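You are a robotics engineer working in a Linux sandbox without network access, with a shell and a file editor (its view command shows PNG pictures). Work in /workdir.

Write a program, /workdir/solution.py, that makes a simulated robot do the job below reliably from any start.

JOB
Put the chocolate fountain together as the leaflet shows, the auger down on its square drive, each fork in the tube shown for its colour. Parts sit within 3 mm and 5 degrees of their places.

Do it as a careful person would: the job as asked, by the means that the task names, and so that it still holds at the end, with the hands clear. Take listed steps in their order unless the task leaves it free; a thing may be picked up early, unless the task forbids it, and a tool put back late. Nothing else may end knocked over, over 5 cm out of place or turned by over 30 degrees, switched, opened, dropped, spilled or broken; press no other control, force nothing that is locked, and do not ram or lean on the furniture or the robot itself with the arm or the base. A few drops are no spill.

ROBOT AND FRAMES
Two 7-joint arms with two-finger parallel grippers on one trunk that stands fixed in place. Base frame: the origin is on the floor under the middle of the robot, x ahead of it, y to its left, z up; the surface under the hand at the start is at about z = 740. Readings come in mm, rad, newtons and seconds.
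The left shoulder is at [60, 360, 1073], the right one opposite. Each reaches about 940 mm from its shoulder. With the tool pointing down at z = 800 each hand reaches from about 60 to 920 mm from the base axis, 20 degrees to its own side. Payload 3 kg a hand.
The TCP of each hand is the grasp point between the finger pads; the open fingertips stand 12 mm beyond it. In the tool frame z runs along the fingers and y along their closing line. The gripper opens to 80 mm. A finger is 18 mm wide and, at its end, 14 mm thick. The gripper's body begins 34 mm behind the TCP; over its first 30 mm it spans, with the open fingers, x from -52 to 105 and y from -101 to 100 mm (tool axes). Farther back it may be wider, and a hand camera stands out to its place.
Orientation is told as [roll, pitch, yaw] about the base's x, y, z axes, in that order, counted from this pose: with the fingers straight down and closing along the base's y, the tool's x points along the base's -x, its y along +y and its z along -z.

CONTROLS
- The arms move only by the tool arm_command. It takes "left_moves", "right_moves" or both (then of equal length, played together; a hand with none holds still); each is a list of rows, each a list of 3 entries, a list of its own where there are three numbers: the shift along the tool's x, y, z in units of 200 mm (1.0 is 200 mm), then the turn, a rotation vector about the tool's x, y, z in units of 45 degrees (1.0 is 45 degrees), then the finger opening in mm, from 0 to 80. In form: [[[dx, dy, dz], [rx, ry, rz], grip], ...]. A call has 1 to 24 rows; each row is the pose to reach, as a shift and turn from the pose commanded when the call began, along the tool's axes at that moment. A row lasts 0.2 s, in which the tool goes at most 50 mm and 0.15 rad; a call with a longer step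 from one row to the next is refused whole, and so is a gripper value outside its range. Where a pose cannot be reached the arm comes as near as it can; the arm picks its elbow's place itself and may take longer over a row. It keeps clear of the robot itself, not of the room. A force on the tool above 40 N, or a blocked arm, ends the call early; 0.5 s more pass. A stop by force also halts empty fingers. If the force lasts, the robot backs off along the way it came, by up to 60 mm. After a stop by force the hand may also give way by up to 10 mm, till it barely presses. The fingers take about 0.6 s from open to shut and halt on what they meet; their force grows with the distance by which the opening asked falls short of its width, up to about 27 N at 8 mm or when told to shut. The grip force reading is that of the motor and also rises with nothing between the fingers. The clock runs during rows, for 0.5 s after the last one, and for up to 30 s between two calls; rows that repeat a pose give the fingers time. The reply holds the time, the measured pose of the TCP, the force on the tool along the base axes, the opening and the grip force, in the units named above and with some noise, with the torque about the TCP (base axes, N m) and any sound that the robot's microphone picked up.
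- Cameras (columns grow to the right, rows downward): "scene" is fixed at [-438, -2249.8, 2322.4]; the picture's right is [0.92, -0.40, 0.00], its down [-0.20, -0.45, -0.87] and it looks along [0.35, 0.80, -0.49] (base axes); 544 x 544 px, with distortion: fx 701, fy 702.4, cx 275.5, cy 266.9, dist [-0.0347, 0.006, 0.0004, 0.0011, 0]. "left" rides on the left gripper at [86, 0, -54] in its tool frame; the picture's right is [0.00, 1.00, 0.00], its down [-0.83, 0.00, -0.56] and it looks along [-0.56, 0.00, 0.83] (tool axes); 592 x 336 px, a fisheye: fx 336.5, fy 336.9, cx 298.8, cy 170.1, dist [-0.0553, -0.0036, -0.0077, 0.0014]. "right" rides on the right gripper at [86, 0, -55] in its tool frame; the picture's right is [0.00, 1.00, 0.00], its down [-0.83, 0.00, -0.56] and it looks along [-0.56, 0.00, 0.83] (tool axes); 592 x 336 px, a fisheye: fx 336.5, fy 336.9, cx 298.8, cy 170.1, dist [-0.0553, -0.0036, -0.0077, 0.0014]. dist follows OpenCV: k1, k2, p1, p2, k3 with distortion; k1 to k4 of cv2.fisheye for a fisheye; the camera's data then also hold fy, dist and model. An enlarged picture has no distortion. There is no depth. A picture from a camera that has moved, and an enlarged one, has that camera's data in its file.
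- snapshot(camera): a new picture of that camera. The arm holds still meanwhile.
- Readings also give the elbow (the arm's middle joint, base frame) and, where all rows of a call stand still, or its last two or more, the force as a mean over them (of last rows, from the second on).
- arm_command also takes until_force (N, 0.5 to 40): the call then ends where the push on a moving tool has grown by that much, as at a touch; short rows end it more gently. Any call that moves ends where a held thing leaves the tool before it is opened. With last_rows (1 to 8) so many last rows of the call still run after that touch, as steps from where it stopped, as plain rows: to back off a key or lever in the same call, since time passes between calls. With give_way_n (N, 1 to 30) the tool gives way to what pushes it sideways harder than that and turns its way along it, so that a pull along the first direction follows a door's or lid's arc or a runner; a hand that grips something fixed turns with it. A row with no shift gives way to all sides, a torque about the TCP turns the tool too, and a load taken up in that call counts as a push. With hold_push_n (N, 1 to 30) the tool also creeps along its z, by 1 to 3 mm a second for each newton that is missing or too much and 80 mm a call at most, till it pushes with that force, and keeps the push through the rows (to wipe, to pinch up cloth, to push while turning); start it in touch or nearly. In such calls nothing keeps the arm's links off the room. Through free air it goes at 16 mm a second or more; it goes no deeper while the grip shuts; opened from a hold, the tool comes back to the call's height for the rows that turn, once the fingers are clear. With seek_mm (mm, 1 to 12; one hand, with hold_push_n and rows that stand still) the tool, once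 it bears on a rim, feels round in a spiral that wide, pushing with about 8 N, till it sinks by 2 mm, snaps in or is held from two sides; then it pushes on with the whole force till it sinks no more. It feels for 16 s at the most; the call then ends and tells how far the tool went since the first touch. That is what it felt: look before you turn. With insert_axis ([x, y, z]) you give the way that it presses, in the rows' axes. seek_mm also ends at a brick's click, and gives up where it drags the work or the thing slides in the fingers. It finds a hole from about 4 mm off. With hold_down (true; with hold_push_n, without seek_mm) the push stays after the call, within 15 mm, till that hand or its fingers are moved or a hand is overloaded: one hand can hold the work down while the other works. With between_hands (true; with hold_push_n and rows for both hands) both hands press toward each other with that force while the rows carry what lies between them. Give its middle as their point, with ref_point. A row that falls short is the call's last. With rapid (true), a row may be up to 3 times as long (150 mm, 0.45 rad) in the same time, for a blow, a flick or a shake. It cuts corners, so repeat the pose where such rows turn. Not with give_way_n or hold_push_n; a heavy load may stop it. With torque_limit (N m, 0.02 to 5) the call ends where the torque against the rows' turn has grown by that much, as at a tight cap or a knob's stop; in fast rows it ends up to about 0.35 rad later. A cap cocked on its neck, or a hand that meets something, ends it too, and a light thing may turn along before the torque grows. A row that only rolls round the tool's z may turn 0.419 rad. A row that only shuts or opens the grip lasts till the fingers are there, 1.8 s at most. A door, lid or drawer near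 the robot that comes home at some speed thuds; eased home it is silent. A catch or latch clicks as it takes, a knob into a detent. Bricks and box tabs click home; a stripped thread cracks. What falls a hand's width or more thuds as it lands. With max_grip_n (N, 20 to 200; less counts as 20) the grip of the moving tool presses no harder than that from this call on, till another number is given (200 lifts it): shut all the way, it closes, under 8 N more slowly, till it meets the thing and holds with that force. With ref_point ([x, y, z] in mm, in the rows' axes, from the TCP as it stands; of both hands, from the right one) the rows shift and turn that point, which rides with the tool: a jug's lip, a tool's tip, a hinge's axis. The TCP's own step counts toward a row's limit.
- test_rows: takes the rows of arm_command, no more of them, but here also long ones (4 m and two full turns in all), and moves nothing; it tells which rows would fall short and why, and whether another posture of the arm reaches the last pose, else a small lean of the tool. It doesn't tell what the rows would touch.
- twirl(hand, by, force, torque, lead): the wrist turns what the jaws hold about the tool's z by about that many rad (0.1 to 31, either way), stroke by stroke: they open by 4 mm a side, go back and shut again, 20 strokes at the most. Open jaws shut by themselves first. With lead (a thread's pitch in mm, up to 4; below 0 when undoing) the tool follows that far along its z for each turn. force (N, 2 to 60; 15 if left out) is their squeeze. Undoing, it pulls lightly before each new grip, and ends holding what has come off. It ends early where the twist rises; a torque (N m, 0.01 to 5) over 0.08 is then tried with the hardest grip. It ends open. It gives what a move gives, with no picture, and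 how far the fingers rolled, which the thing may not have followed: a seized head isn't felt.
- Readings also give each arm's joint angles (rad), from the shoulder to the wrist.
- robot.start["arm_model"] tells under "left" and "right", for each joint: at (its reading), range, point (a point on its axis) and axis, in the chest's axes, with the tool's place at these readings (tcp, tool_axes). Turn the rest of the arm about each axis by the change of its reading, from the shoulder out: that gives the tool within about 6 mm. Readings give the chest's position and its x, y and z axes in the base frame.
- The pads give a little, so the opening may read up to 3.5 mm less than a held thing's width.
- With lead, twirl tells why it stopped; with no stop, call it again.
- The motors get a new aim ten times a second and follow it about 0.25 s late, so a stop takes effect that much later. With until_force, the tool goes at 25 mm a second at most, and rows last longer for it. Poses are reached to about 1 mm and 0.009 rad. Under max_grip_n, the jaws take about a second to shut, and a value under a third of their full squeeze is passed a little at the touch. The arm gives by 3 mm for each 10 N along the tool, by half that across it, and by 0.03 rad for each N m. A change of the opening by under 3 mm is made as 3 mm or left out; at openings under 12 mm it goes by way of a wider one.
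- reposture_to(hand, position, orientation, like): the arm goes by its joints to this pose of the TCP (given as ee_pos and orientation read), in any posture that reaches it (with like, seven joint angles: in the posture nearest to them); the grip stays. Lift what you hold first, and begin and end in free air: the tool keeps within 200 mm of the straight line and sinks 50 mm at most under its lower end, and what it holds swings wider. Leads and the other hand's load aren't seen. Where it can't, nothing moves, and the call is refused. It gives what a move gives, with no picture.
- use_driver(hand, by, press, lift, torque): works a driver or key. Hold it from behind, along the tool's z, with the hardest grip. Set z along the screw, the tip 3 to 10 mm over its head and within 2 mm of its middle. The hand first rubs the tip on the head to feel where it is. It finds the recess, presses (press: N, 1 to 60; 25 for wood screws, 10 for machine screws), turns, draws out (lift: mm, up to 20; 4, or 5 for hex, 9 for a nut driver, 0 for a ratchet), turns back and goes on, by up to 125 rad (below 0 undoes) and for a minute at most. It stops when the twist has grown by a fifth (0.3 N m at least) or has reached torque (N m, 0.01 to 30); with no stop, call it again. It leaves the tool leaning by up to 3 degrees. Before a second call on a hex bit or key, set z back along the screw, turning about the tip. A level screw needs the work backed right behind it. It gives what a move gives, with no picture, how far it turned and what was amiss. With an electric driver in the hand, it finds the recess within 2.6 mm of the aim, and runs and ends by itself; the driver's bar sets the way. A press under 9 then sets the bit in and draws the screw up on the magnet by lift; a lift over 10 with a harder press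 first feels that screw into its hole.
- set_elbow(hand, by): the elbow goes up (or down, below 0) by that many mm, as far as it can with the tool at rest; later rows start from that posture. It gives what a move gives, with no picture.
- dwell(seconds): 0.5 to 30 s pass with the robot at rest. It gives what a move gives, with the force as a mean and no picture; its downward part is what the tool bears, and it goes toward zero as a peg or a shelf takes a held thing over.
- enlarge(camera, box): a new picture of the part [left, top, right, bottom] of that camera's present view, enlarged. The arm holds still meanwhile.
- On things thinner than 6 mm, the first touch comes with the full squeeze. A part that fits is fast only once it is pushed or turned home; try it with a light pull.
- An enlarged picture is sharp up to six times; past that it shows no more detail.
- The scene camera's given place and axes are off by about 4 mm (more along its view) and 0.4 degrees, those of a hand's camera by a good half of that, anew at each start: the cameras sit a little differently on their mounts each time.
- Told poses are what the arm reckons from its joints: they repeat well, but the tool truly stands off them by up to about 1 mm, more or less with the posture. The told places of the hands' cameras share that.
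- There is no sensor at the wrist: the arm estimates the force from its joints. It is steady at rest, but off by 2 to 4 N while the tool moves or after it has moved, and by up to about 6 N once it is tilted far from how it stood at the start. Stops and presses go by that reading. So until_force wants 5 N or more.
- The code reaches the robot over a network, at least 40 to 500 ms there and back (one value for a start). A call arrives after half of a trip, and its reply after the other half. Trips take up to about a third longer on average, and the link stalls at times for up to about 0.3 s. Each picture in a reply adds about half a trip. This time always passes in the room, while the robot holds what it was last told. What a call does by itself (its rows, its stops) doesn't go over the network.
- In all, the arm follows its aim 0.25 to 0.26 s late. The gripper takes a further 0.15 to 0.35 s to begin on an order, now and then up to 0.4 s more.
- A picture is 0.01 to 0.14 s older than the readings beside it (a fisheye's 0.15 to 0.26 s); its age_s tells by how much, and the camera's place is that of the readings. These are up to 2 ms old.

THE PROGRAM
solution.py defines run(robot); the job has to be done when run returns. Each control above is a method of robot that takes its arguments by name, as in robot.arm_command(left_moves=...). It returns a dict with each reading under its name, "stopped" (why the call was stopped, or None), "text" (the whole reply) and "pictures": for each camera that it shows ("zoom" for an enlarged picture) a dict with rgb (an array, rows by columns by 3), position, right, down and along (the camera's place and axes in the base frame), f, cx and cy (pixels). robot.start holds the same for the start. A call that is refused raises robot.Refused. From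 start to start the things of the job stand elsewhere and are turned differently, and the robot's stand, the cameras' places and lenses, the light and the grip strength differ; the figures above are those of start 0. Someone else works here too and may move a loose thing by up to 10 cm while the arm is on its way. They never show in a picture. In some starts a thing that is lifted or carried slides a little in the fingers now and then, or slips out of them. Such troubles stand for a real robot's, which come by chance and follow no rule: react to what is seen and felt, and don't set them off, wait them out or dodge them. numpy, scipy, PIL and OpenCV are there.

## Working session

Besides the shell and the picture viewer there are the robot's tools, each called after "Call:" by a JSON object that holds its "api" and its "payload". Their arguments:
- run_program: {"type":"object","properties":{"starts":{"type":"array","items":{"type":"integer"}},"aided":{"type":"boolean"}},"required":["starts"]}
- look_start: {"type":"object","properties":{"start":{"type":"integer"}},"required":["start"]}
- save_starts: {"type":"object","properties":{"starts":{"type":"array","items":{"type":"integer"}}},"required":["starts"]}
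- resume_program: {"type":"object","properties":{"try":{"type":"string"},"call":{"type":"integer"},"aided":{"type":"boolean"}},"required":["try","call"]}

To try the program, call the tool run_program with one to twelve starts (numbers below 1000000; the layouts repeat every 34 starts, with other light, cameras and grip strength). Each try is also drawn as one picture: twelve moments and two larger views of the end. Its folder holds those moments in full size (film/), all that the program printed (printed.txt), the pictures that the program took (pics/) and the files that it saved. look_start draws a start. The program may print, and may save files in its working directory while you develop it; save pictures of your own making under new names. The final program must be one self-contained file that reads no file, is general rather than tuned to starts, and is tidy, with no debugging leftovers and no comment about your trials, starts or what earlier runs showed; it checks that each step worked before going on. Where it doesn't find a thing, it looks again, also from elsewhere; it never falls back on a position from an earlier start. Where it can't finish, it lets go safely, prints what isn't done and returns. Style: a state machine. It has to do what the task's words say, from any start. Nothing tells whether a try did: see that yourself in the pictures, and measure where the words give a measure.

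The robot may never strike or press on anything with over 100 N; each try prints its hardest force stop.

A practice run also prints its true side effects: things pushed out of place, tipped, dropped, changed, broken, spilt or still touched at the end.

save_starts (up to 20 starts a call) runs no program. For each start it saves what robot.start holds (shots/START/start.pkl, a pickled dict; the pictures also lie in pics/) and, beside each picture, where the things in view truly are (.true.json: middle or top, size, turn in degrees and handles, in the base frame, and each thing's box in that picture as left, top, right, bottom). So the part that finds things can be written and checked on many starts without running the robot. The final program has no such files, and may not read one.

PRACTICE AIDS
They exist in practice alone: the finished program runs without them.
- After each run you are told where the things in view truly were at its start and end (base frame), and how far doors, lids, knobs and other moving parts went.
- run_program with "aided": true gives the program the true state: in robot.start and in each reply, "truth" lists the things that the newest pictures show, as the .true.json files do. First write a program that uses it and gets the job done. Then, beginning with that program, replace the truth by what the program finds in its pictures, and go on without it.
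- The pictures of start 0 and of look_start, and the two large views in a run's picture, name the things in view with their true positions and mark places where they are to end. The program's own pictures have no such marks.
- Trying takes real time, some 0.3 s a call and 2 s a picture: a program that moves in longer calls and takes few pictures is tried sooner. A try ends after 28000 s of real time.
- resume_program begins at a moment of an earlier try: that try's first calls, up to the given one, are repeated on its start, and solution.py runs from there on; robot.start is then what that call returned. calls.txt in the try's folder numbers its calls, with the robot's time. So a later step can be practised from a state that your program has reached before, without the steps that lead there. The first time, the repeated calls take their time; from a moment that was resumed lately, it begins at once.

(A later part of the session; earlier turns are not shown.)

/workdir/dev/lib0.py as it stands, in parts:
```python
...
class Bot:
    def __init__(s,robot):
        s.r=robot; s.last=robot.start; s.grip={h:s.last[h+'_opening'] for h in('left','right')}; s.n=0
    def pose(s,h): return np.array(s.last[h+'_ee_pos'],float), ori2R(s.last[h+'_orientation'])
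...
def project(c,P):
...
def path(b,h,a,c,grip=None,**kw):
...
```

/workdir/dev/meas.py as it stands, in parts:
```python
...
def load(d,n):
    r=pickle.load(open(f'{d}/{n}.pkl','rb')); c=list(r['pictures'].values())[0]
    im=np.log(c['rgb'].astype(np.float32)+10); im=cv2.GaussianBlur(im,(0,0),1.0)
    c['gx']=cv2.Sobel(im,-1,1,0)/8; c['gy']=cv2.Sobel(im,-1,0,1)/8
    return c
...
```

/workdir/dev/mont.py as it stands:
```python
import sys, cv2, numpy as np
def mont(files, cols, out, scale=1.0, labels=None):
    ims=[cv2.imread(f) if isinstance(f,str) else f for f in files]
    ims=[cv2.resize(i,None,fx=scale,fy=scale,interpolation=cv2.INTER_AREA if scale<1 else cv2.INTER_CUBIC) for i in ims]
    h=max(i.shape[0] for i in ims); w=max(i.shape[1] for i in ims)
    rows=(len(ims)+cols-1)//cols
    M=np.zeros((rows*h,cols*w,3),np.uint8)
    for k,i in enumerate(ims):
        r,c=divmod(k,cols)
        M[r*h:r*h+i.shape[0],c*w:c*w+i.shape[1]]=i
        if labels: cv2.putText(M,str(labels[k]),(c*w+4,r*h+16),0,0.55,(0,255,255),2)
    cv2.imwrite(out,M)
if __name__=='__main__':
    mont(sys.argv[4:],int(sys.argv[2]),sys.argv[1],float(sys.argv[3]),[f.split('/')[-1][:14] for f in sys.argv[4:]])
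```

View /workdir/v/a.png

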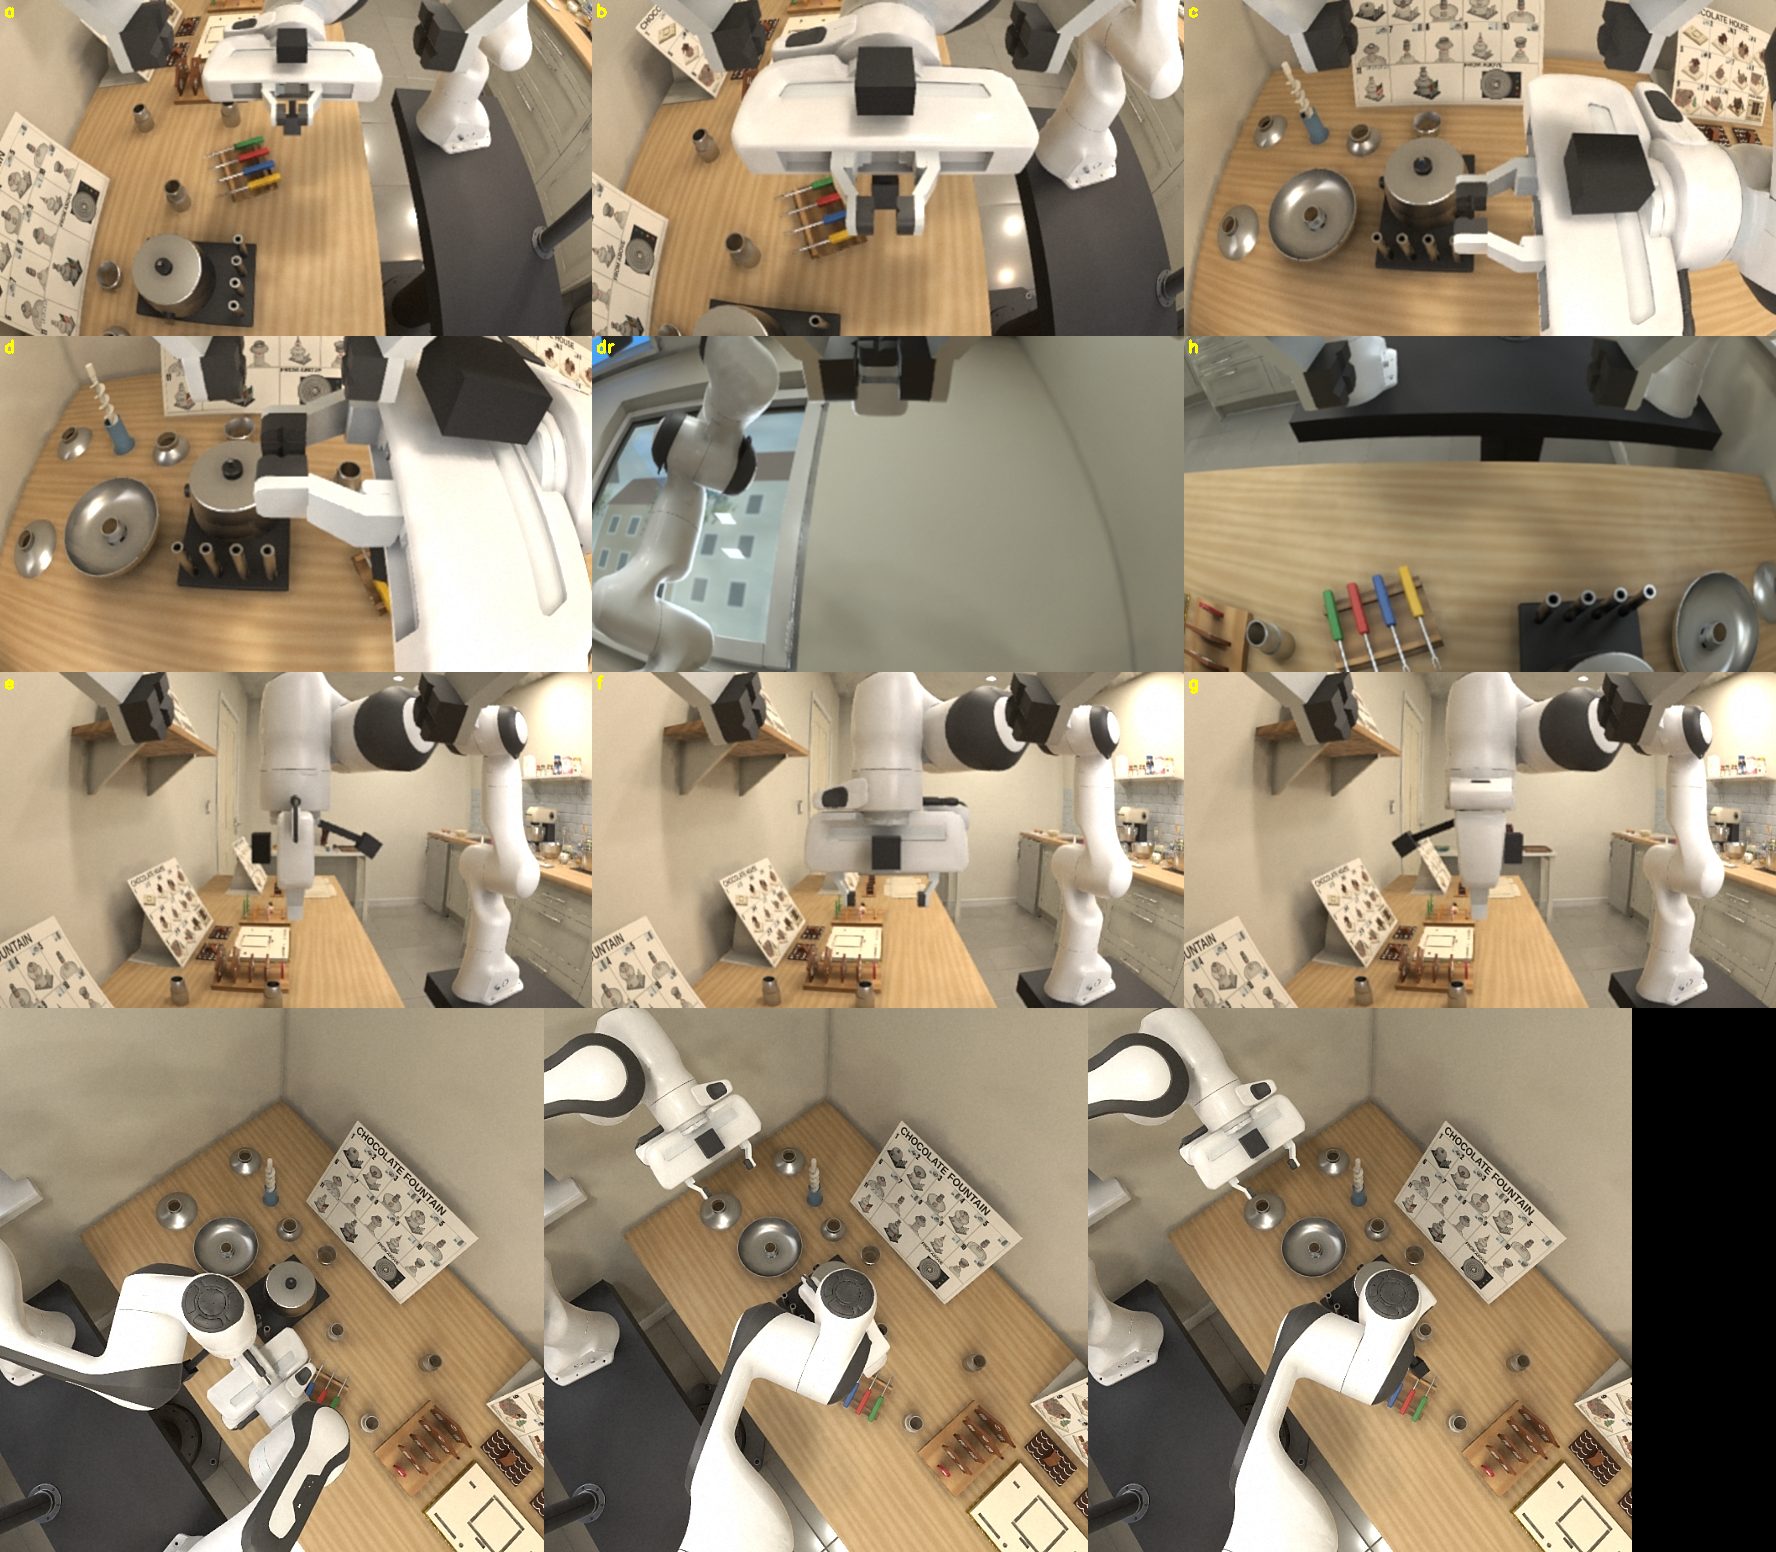

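```bash
cd /workdir; cat > dev/m3.py <<'E'
from meas import *
from mont import mont
d='runs/007_start11'
def rect(c,O,U,V,ur,vr,s):
    u,v=np.meshgrid(np.arange(ur[0],ur[1],1/s),np.arange(vr[1],vr[0],-1/s))
    P=np.array(O)+u[...,None]*np.array(U)+v[...,None]*np.array(V)
    m=project(c,P).reshape(u.shape+(2,)).astype(np.float32)
    im=cv2.remap(np.ascontiguousarray(c['rgb'][...,::-1]),m[...,0],m[...,1],cv2.INTER_CUBIC)
    o=im.copy()
    for a in range(-300,400,20):
        col=(0,0,255) if a%100==0 else (255,0,0)
        x=int((a-ur[0])*s); cv2.line(o,(x,0),(x,2000),col,1)
        y=int((vr[1]-a)*s); cv2.line(o,(0,y),(2000,y),col,1)
    return cv2.addWeighted(im,.7,o,.3,0)
ims=[rect(load(d,n),[550,-100,1100],[-1,0,0],[0,0,1],(-130,170),(-30,300),2) for n in ('ez','fz','gz')]
ims.append(rect(load(d,'bz'),[450,-50,1100],[-1,0,0],[0,-1,0],(-130,170),(-30,200),2))
c=load(d,'fs')
W=np.array([550-88*.883,-100-88*.469,1307]); f=np.array([.883,.469,0]); s=np.array([-.469,.883,0])
ims.append(rect(c,W,-s,f,(-170,130),(-200,160),1.8))
ims.append(rect(load(d,'ez'),W,[-1,0,0],[0,0,1],(-160,200),(-120,120),1.6))
mont(ims,3,'v/a.png')
E
python3 dev/m3.py
```

```text
(no output)
```

View /workdir/v/a.png

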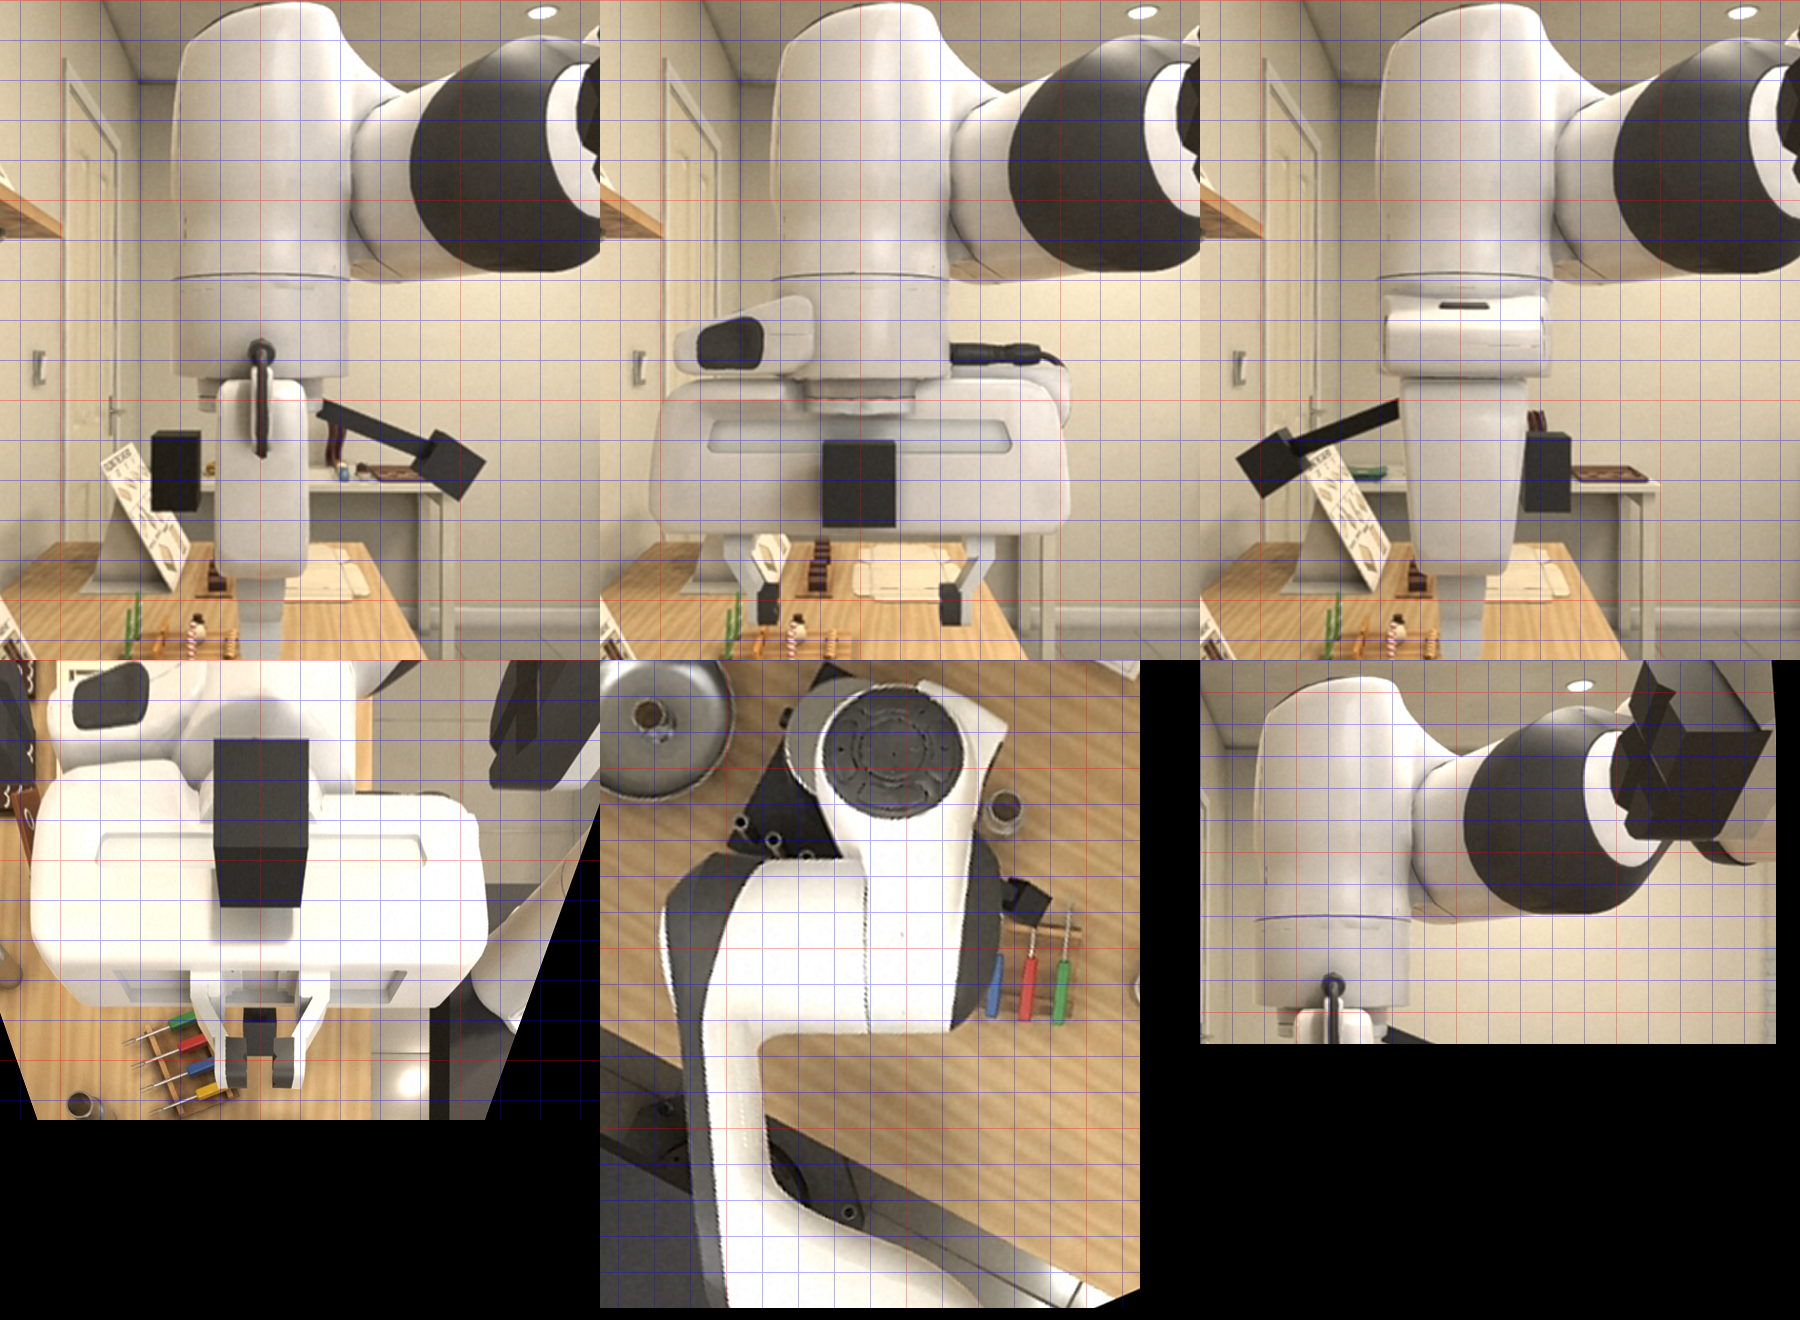

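```bash
cd /workdir; cat > dev/e1.py <<'E'
def run(robot):
    import io,contextlib
    b=Bot(robot); out=[]; T={}
    def take(r,h,kind):
        for t in r.get('truth',{}).get('things',[]) if isinstance(r.get('truth'),dict) else r.get('truth',[]): T[(t['name'],tuple(t['centre']))]=t
        out.append((h,kind,list(r['pictures'].values())[0],b.pose(h)))
    with contextlib.redirect_stdout(io.StringIO()):
        l=list(b.pose('left')[0])+[0,0]; r=list(b.pose('right')[0])+[0,0]
        r=path(b,'right',r,[400,-400,1150,0,0])
        for p in [(540,380,1100,0,25),(660,330,1080,0,0),(560,100,1100,0,15)]:
            l=path(b,'left',l,p); take(robot.snapshot(camera='left'),'left','snap')
        l=path(b,'left',l,[400,400,1150,0,0])
        for p in [(540,-250,1100,0,25),(660,-220,1080,0,0),(660,-20,1060,0,-10)]:
            r=path(b,'right',r,p); take(robot.snapshot(camera='right'),'right','snap')
        take(robot.enlarge(camera='right',box=[160,20,496,336]),'right','zoom')
    pickle.dump((out,list(T.values())),open('survey.pkl','wb'))
    print([(t['centre'],t['yaw'],t['size'],t['tilt']) for t in T.values() if t['name']=='leaflet'], sorted({t['name'] for t in T.values()}))
E
cat dev/lib0.py dev/e1.py > solution.py
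```

```text
(no output)
```

Call:
{"api": "run_program", "payload": {"starts": [7,27], "aided": true}}

```text
start 7: the program crashed; ended at 0 s after 1 calls; force stops 0; side effects: none; picture: runs/008_start7/film.png
truly, at the start (base frame, mm): fountain base middle [418.0, 49.0, 797.0], turned -152.0 degrees; fountain basin middle [594.0, 297.0, 760.0], turned -83.0 degrees; riser tube middle [686.0, 105.0, 774.0], turned 140.0 degrees; large tier middle [391.0, 486.0, 758.0], turned 107.0 degrees; riser tube middle [913.0, -246.0, 774.0], turned 173.0 degrees; medium tier middle [916.0, 502.0, 757.0], turned 125.0 degrees; riser tube middle [922.0, -145.0, 774.0], turned 94.0 degrees; small tier middle [767.0, 240.0, 756.0], turned -96.0 degrees; fountain crown middle [756.0, -9.0, 756.0], turned -163.0 degrees; auger middle [772.0, 359.0, 850.0], turned -79.0 degrees; dipping fork middle [724.0, -164.0, 760.0], turned -101.0 degrees; dipping fork middle [738.0, -93.0, 760.0], turned -101.0 degrees; dipping fork middle [717.0, -199.0, 760.0], turned -101.0 degrees; dipping fork middle [731.0, -129.0, 760.0], turned -101.0 degrees; fork rest middle [716.0, -144.0, 749.0], turned -101.0 degrees; gable wall middle [657.0, -445.0, 796.0], turned -90.0 degrees
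truly, at the end (base frame, mm): fountain base middle [418.0, 49.0, 797.0], turned -152.0 degrees; fountain basin middle [594.0, 297.0, 760.0], turned -83.0 degrees; riser tube middle [686.0, 105.0, 774.0], turned 140.0 degrees; large tier middle [391.0, 486.0, 758.0], turned 107.0 degrees; riser tube middle [913.0, -246.0, 774.0], turned 173.0 degrees; medium tier middle [916.0, 502.0, 757.0], turned 125.0 degrees; riser tube middle [922.0, -145.0, 774.0], turned 94.0 degrees; small tier middle [767.0, 240.0, 756.0], turned -96.0 degrees; fountain crown middle [756.0, -9.0, 756.0], turned -163.0 degrees; auger middle [772.0, 359.0, 850.0], turned -79.0 degrees; dipping fork middle [724.0, -164.0, 760.0], turned -101.0 degrees; dipping fork middle [738.0, -93.0, 760.0], turned -101.0 degrees; dipping fork middle [717.0, -199.0, 760.0], turned -101.0 degrees; dipping fork middle [731.0, -129.0, 760.0], turned -101.0 degrees; fork rest middle [716.0, -144.0, 749.0], turned -101.0 degrees; gable wall middle [657.0, -445.0, 796.0], turned -90.0 degrees
Traceback (most recent call last):
  File "solution.py", line 78, in run
    r=path(b,'right',r,[400,-400,1150,0,0])
  File "solution.py", line 65, in path
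    b.last=b.r.arm_command(**{h+'_moves':rows},**kw)
           ~~~~~~~~~~~~~~~^^^^^^^^^^^^^^^^^^^^^^^^^^
Refused: 80.1 is not a number from 0 to 80

start 27: the program ran to its end; ended at 21 s after 15 calls; force stops 0; side effects: none; picture: runs/008_start27/film.png
truly, at the start (base frame, mm): fountain base middle [498.0, 102.0, 797.0], turned 132.0 degrees; fountain basin middle [616.0, 375.0, 760.0], turned -80.0 degrees; riser tube middle [802.0, 8.0, 774.0], turned -131.0 degrees; large tier middle [547.0, 611.0, 758.0], turned -47.0 degrees; riser tube middle [513.0, -93.0, 774.0], turned -172.0 degrees; medium tier middle [928.0, 569.0, 757.0], turned -74.0 degrees; riser tube middle [805.0, -140.0, 774.0], turned -128.0 degrees; small tier middle [821.0, 323.0, 756.0], turned -100.0 degrees; fountain crown middle [706.0, 68.0, 756.0], turned -64.0 degrees; auger middle [834.0, 446.0, 850.0], turned -92.0 degrees; dipping fork middle [664.0, -169.0, 760.0], turned -85.0 degrees; dipping fork middle [659.0, -97.0, 760.0], turned -85.0 degrees; dipping fork middle [667.0, -205.0, 760.0], turned -85.0 degrees; dipping fork middle [661.0, -133.0, 760.0], turned -85.0 degrees; door slab middle [581.0, -395.0, 774.0], turned -90.0 degrees; side wall middle [623.0, -395.0, 776.0], turned -90.0 degrees
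truly, at the end (base frame, mm): fountain base middle [498.0, 102.0, 797.0], turned 132.0 degrees; fountain basin middle [616.0, 375.0, 760.0], turned -80.0 degrees; riser tube middle [802.0, 8.0, 774.0], turned -131.0 degrees; large tier middle [547.0, 611.0, 758.0], turned -47.0 degrees; riser tube middle [513.0, -93.0, 774.0], turned -172.0 degrees; medium tier middle [928.0, 569.0, 757.0], turned -74.0 degrees; riser tube middle [805.0, -140.0, 774.0], turned -128.0 degrees; small tier middle [821.0, 323.0, 756.0], turned -100.0 degrees; fountain crown middle [706.0, 68.0, 756.0], turned -64.0 degrees; auger middle [834.0, 446.0, 850.0], turned -92.0 degrees; dipping fork middle [664.0, -169.0, 760.0], turned -85.0 degrees; dipping fork middle [659.0, -97.0, 760.0], turned -85.0 degrees; dipping fork middle [667.0, -205.0, 760.0], turned -85.0 degrees; dipping fork middle [661.0, -133.0, 760.0], turned -85.0 degrees; fork rest middle [651.0, -152.0, 749.0], turned -85.0 degrees
[] ['auger', 'dipping fork', 'door slab', 'fork rest', 'fountain base', 'fountain basin', 'fountain crown', 'gable wall', 'large tier', 'medium tier', 'narrow pot', 'riser tube', 'side wall', 'small tier']
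```

```bash
cd /workdir; python3 - <<'E'
import sys,pickle,glob; sys.path.insert(0,'dev')
from mont import mont
import numpy as np,cv2
ims=[]
for f in sorted(glob.glob('runs/*/survey.pkl')):
    o,T=pickle.load(open(f,'rb'))
    ims+=[np.ascontiguousarray(c['rgb'][::-1,::-1,::-1]) for h,k,c,p in o if k=='snap']
mont(ims,3,'v/a.png')
E
```

```text
(no output)
```

View /workdir/v/a.png

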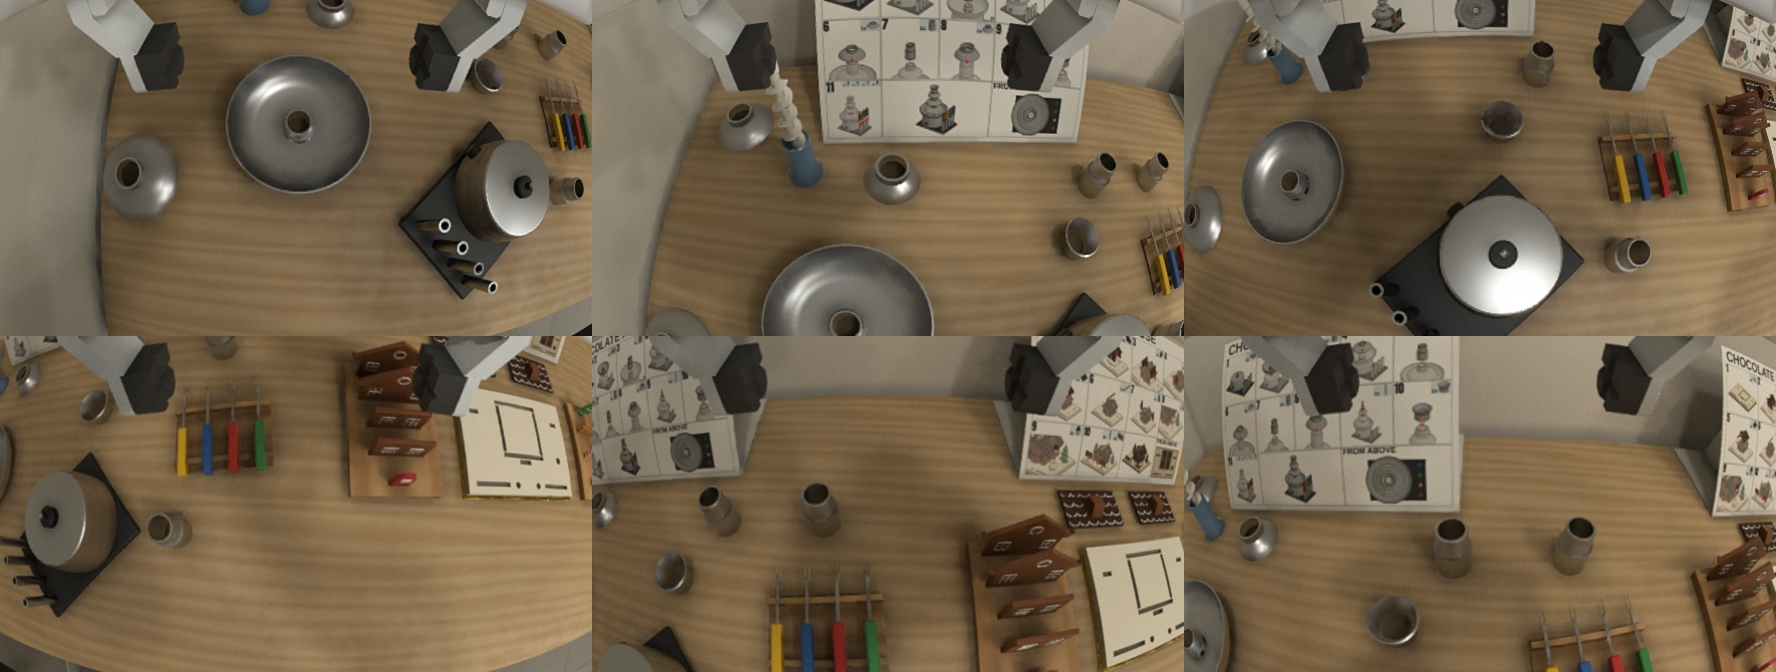

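```bash
cd /workdir; sed -i "s/s.grip={h:s.last\[h+'_opening'\] for h in('left','right')}/s.grip={h:80. for h in('left','right')}/" dev/lib0.py; cat dev/lib0.py dev/e1.py > solution.py
```

```text
(no output)
```

Call:
{"api": "run_program", "payload": {"starts": [7,2,8,15,19,22,25,30], "aided": true}}

```text
start 7: the program ran to its end; ended at 18 s after 15 calls; force stops 0; side effects: none; picture: runs/009_start7/film.png
truly, at the start (base frame, mm): fountain base middle [418.0, 49.0, 797.0], turned -152.0 degrees; fountain basin middle [594.0, 297.0, 760.0], turned -83.0 degrees; riser tube middle [686.0, 105.0, 774.0], turned 140.0 degrees; large tier middle [391.0, 486.0, 758.0], turned 107.0 degrees; riser tube middle [913.0, -246.0, 774.0], turned 173.0 degrees; medium tier middle [916.0, 502.0, 757.0], turned 125.0 degrees; riser tube middle [922.0, -145.0, 774.0], turned 94.0 degrees; small tier middle [767.0, 240.0, 756.0], turned -96.0 degrees; fountain crown middle [756.0, -9.0, 756.0], turned -163.0 degrees; auger middle [772.0, 359.0, 850.0], turned -79.0 degrees; dipping fork middle [724.0, -164.0, 760.0], turned -101.0 degrees; dipping fork middle [738.0, -93.0, 760.0], turned -101.0 degrees; dipping fork middle [717.0, -199.0, 760.0], turned -101.0 degrees; dipping fork middle [731.0, -129.0, 760.0], turned -101.0 degrees; fork rest middle [716.0, -144.0, 749.0], turned -101.0 degrees; gable wall middle [657.0, -445.0, 796.0], turned -90.0 degrees
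truly, at the end (base frame, mm): fountain base middle [418.0, 49.0, 797.0], turned -152.0 degrees; fountain basin middle [594.0, 297.0, 760.0], turned -83.0 degrees; riser tube middle [686.0, 105.0, 774.0], turned 140.0 degrees; large tier middle [391.0, 486.0, 758.0], turned 107.0 degrees; riser tube middle [913.0, -246.0, 774.0], turned 173.0 degrees; medium tier middle [916.0, 502.0, 757.0], turned 125.0 degrees; riser tube middle [922.0, -145.0, 774.0], turned 94.0 degrees; small tier middle [767.0, 240.0, 756.0], turned -96.0 degrees; fountain crown middle [756.0, -9.0, 756.0], turned -163.0 degrees; auger middle [772.0, 359.0, 850.0], turned -79.0 degrees; dipping fork middle [724.0, -164.0, 760.0], turned -101.0 degrees; dipping fork middle [738.0, -93.0, 760.0], turned -101.0 degrees; dipping fork middle [717.0, -199.0, 760.0], turned -101.0 degrees; dipping fork middle [731.0, -129.0, 760.0], turned -101.0 degrees; fork rest middle [716.0, -144.0, 749.0], turned -101.0 degrees; leaflet middle [927.0, 109.0, 873.0], turned -91.0 degrees
[([927.0, 109.0, 873.0], -91.0, [420.0, 193.0, 265.0], 0)] ['auger', 'dipping fork', 'door slab', 'fork rest', 'fountain base', 'fountain basin', 'fountain crown', 'gable wall', 'large tier', 'leaflet', 'medium tier', 'narrow pot', 'riser tube', 'side wall', 'small tier']

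start 2: the program ran to its end; ended at 21 s after 15 calls; force stops 0; side effects: none; picture: runs/009_start2/film.png
truly, at the start (base frame, mm): fountain base middle [583.0, 9.0, 797.0], turned -100.0 degrees; fountain basin middle [664.0, 275.0, 760.0], turned -104.0 degrees; riser tube middle [791.0, -152.0, 774.0], turned 4.0 degrees; large tier middle [567.0, 496.0, 758.0], turned 146.0 degrees; riser tube middle [530.0, -353.0, 774.0], turned -86.0 degrees; medium tier middle [799.0, 480.0, 757.0], turned 70.0 degrees; riser tube middle [496.0, -195.0, 774.0], turned 69.0 degrees; small tier middle [769.0, 87.0, 756.0], turned -31.0 degrees; fountain crown middle [804.0, -36.0, 756.0], turned -113.0 degrees; auger middle [896.0, 292.0, 850.0], turned -92.0 degrees; dipping fork middle [676.0, -229.0, 760.0], turned -80.0 degrees; dipping fork middle [664.0, -158.0, 760.0], turned -80.0 degrees; dipping fork middle [682.0, -264.0, 760.0], turned -80.0 degrees; dipping fork middle [670.0, -194.0, 760.0], turned -80.0 degrees; fork rest middle [661.0, -213.0, 749.0], turned -80.0 degrees; side wall middle [623.0, -495.0, 776.0], turned -90.0 degrees
truly, at the end (base frame, mm): fountain base middle [583.0, 9.0, 797.0], turned -100.0 degrees; fountain basin middle [664.0, 275.0, 760.0], turned -104.0 degrees; riser tube middle [791.0, -152.0, 774.0], turned 4.0 degrees; large tier middle [567.0, 496.0, 758.0], turned 146.0 degrees; riser tube middle [530.0, -353.0, 774.0], turned -86.0 degrees; medium tier middle [799.0, 480.0, 757.0], turned 70.0 degrees; riser tube middle [496.0, -195.0, 774.0], turned 69.0 degrees; small tier middle [769.0, 87.0, 756.0], turned -31.0 degrees; fountain crown middle [804.0, -36.0, 756.0], turned -113.0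 degrees; auger middle [896.0, 292.0, 850.0], turned -92.0 degrees; dipping fork middle [676.0, -229.0, 760.0], turned -80.0 degrees; dipping fork middle [664.0, -158.0, 760.0], turned -80.0 degrees; dipping fork middle [682.0, -264.0, 760.0], turned -80.0 degrees; dipping fork middle [670.0, -194.0, 760.0], turned -80.0 degrees; fork rest middle [661.0, -213.0, 749.0], turned -80.0 degrees; leaflet middle [967.0, 18.0, 873.0], turned -92.0 degrees
[([967.0, 18.0, 873.0], -92.0, [420.0, 193.0, 265.0], 0)] ['auger', 'dipping fork', 'door slab', 'fork rest', 'fountain base', 'fountain basin', 'fountain crown', 'gable wall', 'large tier', 'leaflet', 'medium tier', 'narrow pot', 'riser tube', 'side wall', 'small tier']

start 8: the program ran to its end; ended at 14 s after 15 calls; force stops 0; side effects: none; picture: runs/009_start8/film.png
truly, at the start (base frame, mm): fountain base middle [643.0, 21.0, 797.0], turned -97.0 degrees; fountain basin middle [617.0, 256.0, 760.0], turned -90.0 degrees; riser tube middle [689.0, -372.0, 774.0], turned -95.0 degrees; large tier middle [650.0, 469.0, 758.0], turned 2.0 degrees; riser tube middle [802.0, 53.0, 774.0], turned -4.0 degrees; medium tier middle [823.0, 396.0, 757.0], turned -118.0 degrees; riser tube middle [787.0, -334.0, 774.0], turned 15.0 degrees; small tier middle [798.0, 170.0, 756.0], turned -94.0 degrees; fountain crown middle [938.0, -240.0, 756.0], turned -76.0 degrees; auger middle [775.0, 269.0, 850.0], turned -121.0 degrees; dipping fork middle [567.0, -224.0, 760.0], turned -57.0 degrees; dipping fork middle [528.0, -163.0, 760.0], turned -57.0 degrees; dipping fork middle [587.0, -254.0, 760.0], turned -57.0 degrees; dipping fork middle [547.0, -194.0, 760.0], turned -57.0 degrees; fork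 rest middle [547.0, -215.0, 749.0], turned -57.0 degrees; door slab middle [581.0, -495.0, 774.0], turned -90.0 degrees
truly, at the end (base frame, mm): fountain base middle [643.0, 21.0, 797.0], turned -97.0 degrees; fountain basin middle [617.0, 256.0, 760.0], turned -90.0 degrees; riser tube middle [689.0, -372.0, 774.0], turned -95.0 degrees; large tier middle [650.0, 469.0, 758.0], turned 2.0 degrees; riser tube middle [802.0, 53.0, 774.0], turned -4.0 degrees; medium tier middle [823.0, 396.0, 757.0], turned -118.0 degrees; riser tube middle [787.0, -334.0, 774.0], turned 15.0 degrees; small tier middle [798.0, 170.0, 756.0], turned -94.0 degrees; fountain crown middle [938.0, -240.0, 756.0], turned -76.0 degrees; auger middle [775.0, 269.0, 850.0], turned -121.0 degrees; dipping fork middle [567.0, -224.0, 760.0], turned -57.0 degrees; dipping fork middle [528.0, -163.0, 760.0], turned -57.0 degrees; dipping fork middle [587.0, -254.0, 760.0], turned -57.0 degrees; dipping fork middle [547.0, -194.0, 760.0], turned -57.0 degrees; fork rest middle [547.0, -215.0, 749.0], turned -57.0 degrees; leaflet middle [978.0, 48.0, 873.0], turned -89.0 degrees
[([978.0, 48.0, 873.0], -89.0, [420.0, 193.0, 265.0], 0)] ['auger', 'dipping fork', 'door slab', 'fork rest', 'fountain base', 'fountain basin', 'fountain crown', 'gable wall', 'large tier', 'leaflet', 'medium tier', 'narrow pot', 'riser tube', 'small tier']

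start 15: the program ran to its end; ended at 15 s after 15 calls; force stops 0; side effects: none; picture: runs/009_start15/film.png
truly, at the start (base frame, mm): fountain base middle [552.0, 13.0, 797.0], turned -18.0 degrees; fountain basin middle [619.0, 254.0, 760.0], turned -94.0 degrees; riser tube middle [911.0, -271.0, 774.0], turned 157.0 degrees; large tier middle [585.0, 494.0, 758.0], turned 44.0 degrees; riser tube middle [618.0, -256.0, 774.0], turned -96.0 degrees; medium tier middle [924.0, 482.0, 757.0], turned -110.0 degrees; riser tube middle [855.0, -354.0, 774.0], turned -129.0 degrees; small tier middle [800.0, 158.0, 756.0], turned -88.0 degrees; fountain crown middle [784.0, -54.0, 756.0], turned -93.0 degrees; auger middle [815.0, 276.0, 850.0], turned -93.0 degrees; dipping fork middle [744.0, -242.0, 760.0], turned -103.0 degrees; dipping fork middle [761.0, -172.0, 760.0], turned -103.0 degrees; dipping fork middle [736.0, -277.0, 760.0], turned -103.0 degrees; dipping fork middle [753.0, -207.0, 760.0], turned -103.0 degrees; fork rest middle [737.0, -222.0, 749.0], turned -103.0 degrees; side wall middle [623.0, -495.0, 776.0], turned -90.0 degrees
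truly, at the end (base frame, mm): fountain base middle [552.0, 13.0, 797.0], turned -18.0 degrees; fountain basin middle [619.0, 254.0, 760.0], turned -94.0 degrees; riser tube middle [911.0, -271.0, 774.0], turned 157.0 degrees; large tier middle [585.0, 494.0, 758.0], turned 44.0 degrees; riser tube middle [618.0, -256.0, 774.0], turned -96.0 degrees; medium tier middle [924.0, 482.0, 757.0], turned -110.0 degrees; riser tube middle [855.0, -354.0, 774.0], turned -129.0 degrees; small tier middle [800.0, 158.0, 756.0], turned -88.0 degrees; fountain crown middle [784.0, -54.0, 756.0], turned -93.0 degrees; auger middle [815.0, 276.0, 850.0], turned -93.0 degrees; dipping fork middle [744.0, -242.0, 760.0], turned -103.0 degrees; dipping fork middle [761.0, -172.0, 760.0], turned -103.0 degrees; dipping fork middle [736.0, -277.0, 760.0], turned -103.0 degrees; dipping fork middle [753.0, -207.0, 760.0], turned -103.0 degrees; fork rest middle [737.0, -222.0, 749.0], turned -103.0 degrees; leaflet middle [979.0, 1.0, 873.0], turned -89.0 degrees
[([979.0, 1.0, 873.0], -89.0, [420.0, 193.0, 265.0], 0)] ['auger', 'dipping fork', 'door slab', 'fork rest', 'fountain base', 'fountain basin', 'fountain crown', 'gable wall', 'large tier', 'leaflet', 'medium tier', 'narrow pot', 'riser tube', 'side wall', 'small tier']

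start 19: the program ran to its end; ended at 18 s after 15 calls; force stops 0; side effects: none; picture: runs/009_start19/film.png
truly, at the start (base frame, mm): fountain base middle [589.0, 44.0, 797.0], turned 90.0 degrees; fountain basin middle [590.0, 283.0, 760.0], turned -94.0 degrees; riser tube middle [820.0, 127.0, 774.0], turned 108.0 degrees; large tier middle [628.0, 520.0, 758.0], turned 157.0 degrees; riser tube middle [617.0, -236.0, 774.0], turned 90.0 degrees; medium tier middle [920.0, 457.0, 757.0], turned -180.0 degrees; riser tube middle [761.0, -330.0, 774.0], turned 111.0 degrees; small tier middle [786.0, 306.0, 756.0], turned -74.0 degrees; fountain crown middle [784.0, -15.0, 756.0], turned 140.0 degrees; auger middle [908.0, 338.0, 850.0], turned -67.0 degrees; dipping fork middle [794.0, -169.0, 760.0], turned -92.0 degrees; dipping fork middle [797.0, -97.0, 760.0], turned -92.0 degrees; dipping fork middle [793.0, -205.0, 760.0], turned -92.0 degrees; dipping fork middle [796.0, -133.0, 760.0], turned -92.0 degrees; door slab middle [631.0, -445.0, 774.0], turned -90.0 degrees; fork rest middle [783.0, -150.0, 749.0], turned -92.0 degrees
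truly, at the end (base frame, mm): fountain base middle [589.0, 44.0, 797.0], turned 90.0 degrees; fountain basin middle [590.0, 283.0, 760.0], turned -94.0 degrees; riser tube middle [820.0, 127.0, 774.0], turned 108.0 degrees; large tier middle [628.0, 520.0, 758.0], turned 157.0 degrees; riser tube middle [617.0, -236.0, 774.0], turned 90.0 degrees; medium tier middle [920.0, 457.0, 757.0], turned -180.0 degrees; riser tube middle [761.0, -330.0, 774.0], turned 111.0 degrees; small tier middle [786.0, 306.0, 756.0], turned -74.0 degrees; fountain crown middle [784.0, -15.0, 756.0], turned 140.0 degrees; auger middle [908.0, 338.0, 850.0], turned -67.0 degrees; dipping fork middle [794.0, -169.0, 760.0], turned -92.0 degrees; dipping fork middle [797.0, -97.0, 760.0], turned -92.0 degrees; dipping fork middle [793.0, -205.0, 760.0], turned -92.0 degrees; dipping fork middle [796.0, -133.0, 760.0], turned -92.0 degrees; fork rest middle [783.0, -150.0, 749.0], turned -92.0 degrees; leaflet middle [1018.0, 60.0, 873.0], turned -93.0 degrees
[([1018.0, 60.0, 873.0], -93.0, [420.0, 193.0, 265.0], 0)] ['auger', 'dipping fork', 'door slab', 'fork rest', 'fountain base', 'fountain basin', 'fountain crown', 'large tier', 'leaflet', 'medium tier', 'narrow pot', 'riser tube', 'side wall', 'small tier']

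start 22: the program ran to its end; ended at 15 s after 15 calls; force stops 0; side effects: none; picture: runs/009_start22/film.png
truly, at the start (base frame, mm): fountain base middle [502.0, 44.0, 797.0], turned -169.0 degrees; fountain basin middle [529.0, 324.0, 760.0], turned -106.0 degrees; riser tube middle [864.0, -177.0, 774.0], turned -96.0 degrees; large tier middle [609.0, 545.0, 758.0], turned -114.0 degrees; riser tube middle [724.0, 121.0, 774.0], turned 133.0 degrees; medium tier middle [879.0, 473.0, 757.0], turned 81.0 degrees; riser tube middle [459.0, -188.0, 774.0], turned -6.0 degrees; small tier middle [718.0, 221.0, 756.0], turned -110.0 degrees; fountain crown middle [737.0, -12.0, 756.0], turned -74.0 degrees; auger middle [720.0, 332.0, 850.0], turned -71.0 degrees; dipping fork middle [656.0, -222.0, 760.0], turned -57.0 degrees; dipping fork middle [617.0, -162.0, 760.0], turned -57.0 degrees; dipping fork middle [676.0, -252.0, 760.0], turned -57.0 degrees; dipping fork middle [636.0, -192.0, 760.0], turned -57.0 degrees; narrow pot middle [720.0, 332.0, 777.0], turned -71.0 degrees; fork rest middle [636.0, -214.0, 749.0], turned -57.0 degrees
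truly, at the end (base frame, mm): fountain base middle [502.0, 44.0, 797.0], turned -169.0 degrees; fountain basin middle [529.0, 324.0, 760.0], turned -106.0 degrees; riser tube middle [864.0, -177.0, 774.0], turned -96.0 degrees; large tier middle [609.0, 545.0, 758.0], turned -114.0 degrees; riser tube middle [724.0, 121.0, 774.0], turned 133.0 degrees; medium tier middle [879.0, 473.0, 757.0], turned 81.0 degrees; riser tube middle [459.0, -188.0, 774.0], turned -6.0 degrees; small tier middle [718.0, 221.0, 756.0], turned -110.0 degrees; fountain crown middle [737.0, -12.0, 756.0], turned -74.0 degrees; auger middle [720.0, 332.0, 850.0], turned -71.0 degrees; dipping fork middle [656.0, -222.0, 760.0], turned -57.0 degrees; dipping fork middle [617.0, -162.0, 760.0], turned -57.0 degrees; dipping fork middle [676.0, -252.0, 760.0], turned -57.0 degrees; dipping fork middle [636.0, -192.0, 760.0], turned -57.0 degrees; fork rest middle [636.0, -214.0, 749.0], turned -57.0 degrees; leaflet middle [927.0, 112.0, 873.0], turned -91.0 degrees
[([927.0, 112.0, 873.0], -91.0, [420.0, 193.0, 265.0], 0)] ['auger', 'dipping fork', 'door slab', 'fork rest', 'fountain base', 'fountain basin', 'fountain crown', 'gable wall', 'large tier', 'leaflet', 'medium tier', 'narrow pot', 'riser tube', 'side wall', 'small tier']

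start 25: the program ran to its end; ended at 15 s after 15 calls; force stops 0; side effects: none; picture: runs/009_start25/film.png
truly, at the start (base frame, mm): fountain base middle [541.0, -48.0, 797.0], turned -178.0 degrees; fountain basin middle [529.0, 248.0, 760.0], turned -116.0 degrees; riser tube middle [757.0, 82.0, 774.0], turned 64.0 degrees; large tier middle [497.0, 471.0, 758.0], turned -179.0 degrees; riser tube middle [429.0, -291.0, 774.0], turned 81.0 degrees; medium tier middle [835.0, 440.0, 757.0], turned -14.0 degrees; riser tube middle [912.0, -294.0, 774.0], turned 150.0 degrees; small tier middle [769.0, 186.0, 756.0], turned -87.0 degrees; fountain crown middle [745.0, -54.0, 756.0], turned 101.0 degrees; auger middle [704.0, 285.0, 850.0], turned -94.0 degrees; dipping fork middle [617.0, -243.0, 760.0], turned -90.0 degrees; dipping fork middle [617.0, -171.0, 760.0], turned -90.0 degrees; dipping fork middle [617.0, -279.0, 760.0], turned -90.0 degrees; dipping fork middle [617.0, -207.0, 760.0], turned -90.0 degrees; fork rest middle [605.0, -225.0, 749.0], turned -90.0 degrees; side wall middle [573.0, -495.0, 776.0], turned -90.0 degrees
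truly, at the end (base frame, mm): fountain base middle [541.0, -48.0, 797.0], turned -178.0 degrees; fountain basin middle [529.0, 248.0, 760.0], turned -116.0 degrees; riser tube middle [757.0, 82.0, 774.0], turned 64.0 degrees; large tier middle [497.0, 471.0, 758.0], turned -179.0 degrees; riser tube middle [429.0, -291.0, 774.0], turned 81.0 degrees; medium tier middle [835.0, 440.0, 757.0], turned -14.0 degrees; riser tube middle [912.0, -294.0, 774.0], turned 150.0 degrees; small tier middle [769.0, 186.0, 756.0], turned -87.0 degrees; fountain crown middle [745.0, -54.0, 756.0], turned 101.0 degrees; auger middle [704.0, 285.0, 850.0], turned -94.0 degrees; dipping fork middle [617.0, -243.0, 760.0], turned -90.0 degrees; dipping fork middle [617.0, -171.0, 760.0], turned -90.0 degrees; dipping fork middle [617.0, -279.0, 760.0], turned -90.0 degrees; dipping fork middle [617.0, -207.0, 760.0], turned -90.0 degrees; leaflet middle [926.0, 32.0, 873.0], turned -89.0 degrees; fork rest middle [605.0, -225.0, 749.0], turned -90.0 degrees
[([926.0, 32.0, 873.0], -89.0, [420.0, 193.0, 265.0], 0)] ['auger', 'dipping fork', 'door slab', 'fork rest', 'fountain base', 'fountain basin', 'fountain crown', 'gable wall', 'large tier', 'leaflet', 'medium tier', 'narrow pot', 'riser tube', 'side wall', 'small tier']

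start 30: the program ran to its end; ended at 18 s after 15 calls; force stops 0; side effects: none; picture: runs/009_start30/film.png
truly, at the start (base frame, mm): fountain base middle [641.0, 55.0, 797.0], turned -92.0 degrees; fountain basin middle [437.0, 304.0, 760.0], turned 78.0 degrees; riser tube middle [651.0, 236.0, 774.0], turned -149.0 degrees; large tier middle [597.0, 529.0, 758.0], turned -78.0 degrees; riser tube middle [639.0, -312.0, 774.0], turned 165.0 degrees; medium tier middle [832.0, 493.0, 757.0], turned -134.0 degrees; riser tube middle [751.0, -296.0, 774.0], turned 126.0 degrees; small tier middle [747.0, 264.0, 756.0], turned -97.0 degrees; fountain crown middle [816.0, 142.0, 756.0], turned -58.0 degrees; auger middle [721.0, 366.0, 850.0], turned -86.0 degrees; dipping fork middle [675.0, -177.0, 760.0], turned -91.0 degrees; dipping fork middle [676.0, -105.0, 760.0], turned -91.0 degrees; dipping fork middle [674.0, -213.0, 760.0], turned -91.0 degrees; dipping fork middle [675.0, -141.0, 760.0], turned -91.0 degrees; fork rest middle [663.0, -159.0, 749.0], turned -91.0 degrees; narrow pot middle [721.0, 366.0, 777.0], turned -86.0 degrees
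truly, at the end (base frame, mm): fountain base middle [641.0, 55.0, 797.0], turned -92.0 degrees; fountain basin middle [437.0, 304.0, 760.0], turned 78.0 degrees; riser tube middle [651.0, 236.0, 774.0], turned -149.0 degrees; large tier middle [597.0, 529.0, 758.0], turned -78.0 degrees; riser tube middle [639.0, -312.0, 774.0], turned 165.0 degrees; medium tier middle [832.0, 493.0, 757.0], turned -134.0 degrees; riser tube middle [751.0, -296.0, 774.0], turned 126.0 degrees; small tier middle [747.0, 264.0, 756.0], turned -97.0 degrees; fountain crown middle [816.0, 142.0, 756.0], turned -58.0 degrees; auger middle [721.0, 366.0, 850.0], turned -86.0 degrees; dipping fork middle [675.0, -177.0, 760.0], turned -91.0 degrees; dipping fork middle [676.0, -105.0, 760.0], turned -91.0 degrees; dipping fork middle [674.0, -213.0, 760.0], turned -91.0 degrees; dipping fork middle [675.0, -141.0, 760.0], turned -91.0 degrees; fork rest middle [663.0, -159.0, 749.0], turned -91.0 degrees; leaflet middle [976.0, 99.0, 873.0], turned -91.0 degrees
[([976.0, 99.0, 873.0], -91.0, [420.0, 193.0, 265.0], 0)] ['auger', 'dipping fork', 'door slab', 'fork rest', 'fountain base', 'fountain basin', 'fountain crown', 'gable wall', 'large tier', 'leaflet', 'medium tier', 'narrow pot', 'riser tube', 'side wall', 'small tier']
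```

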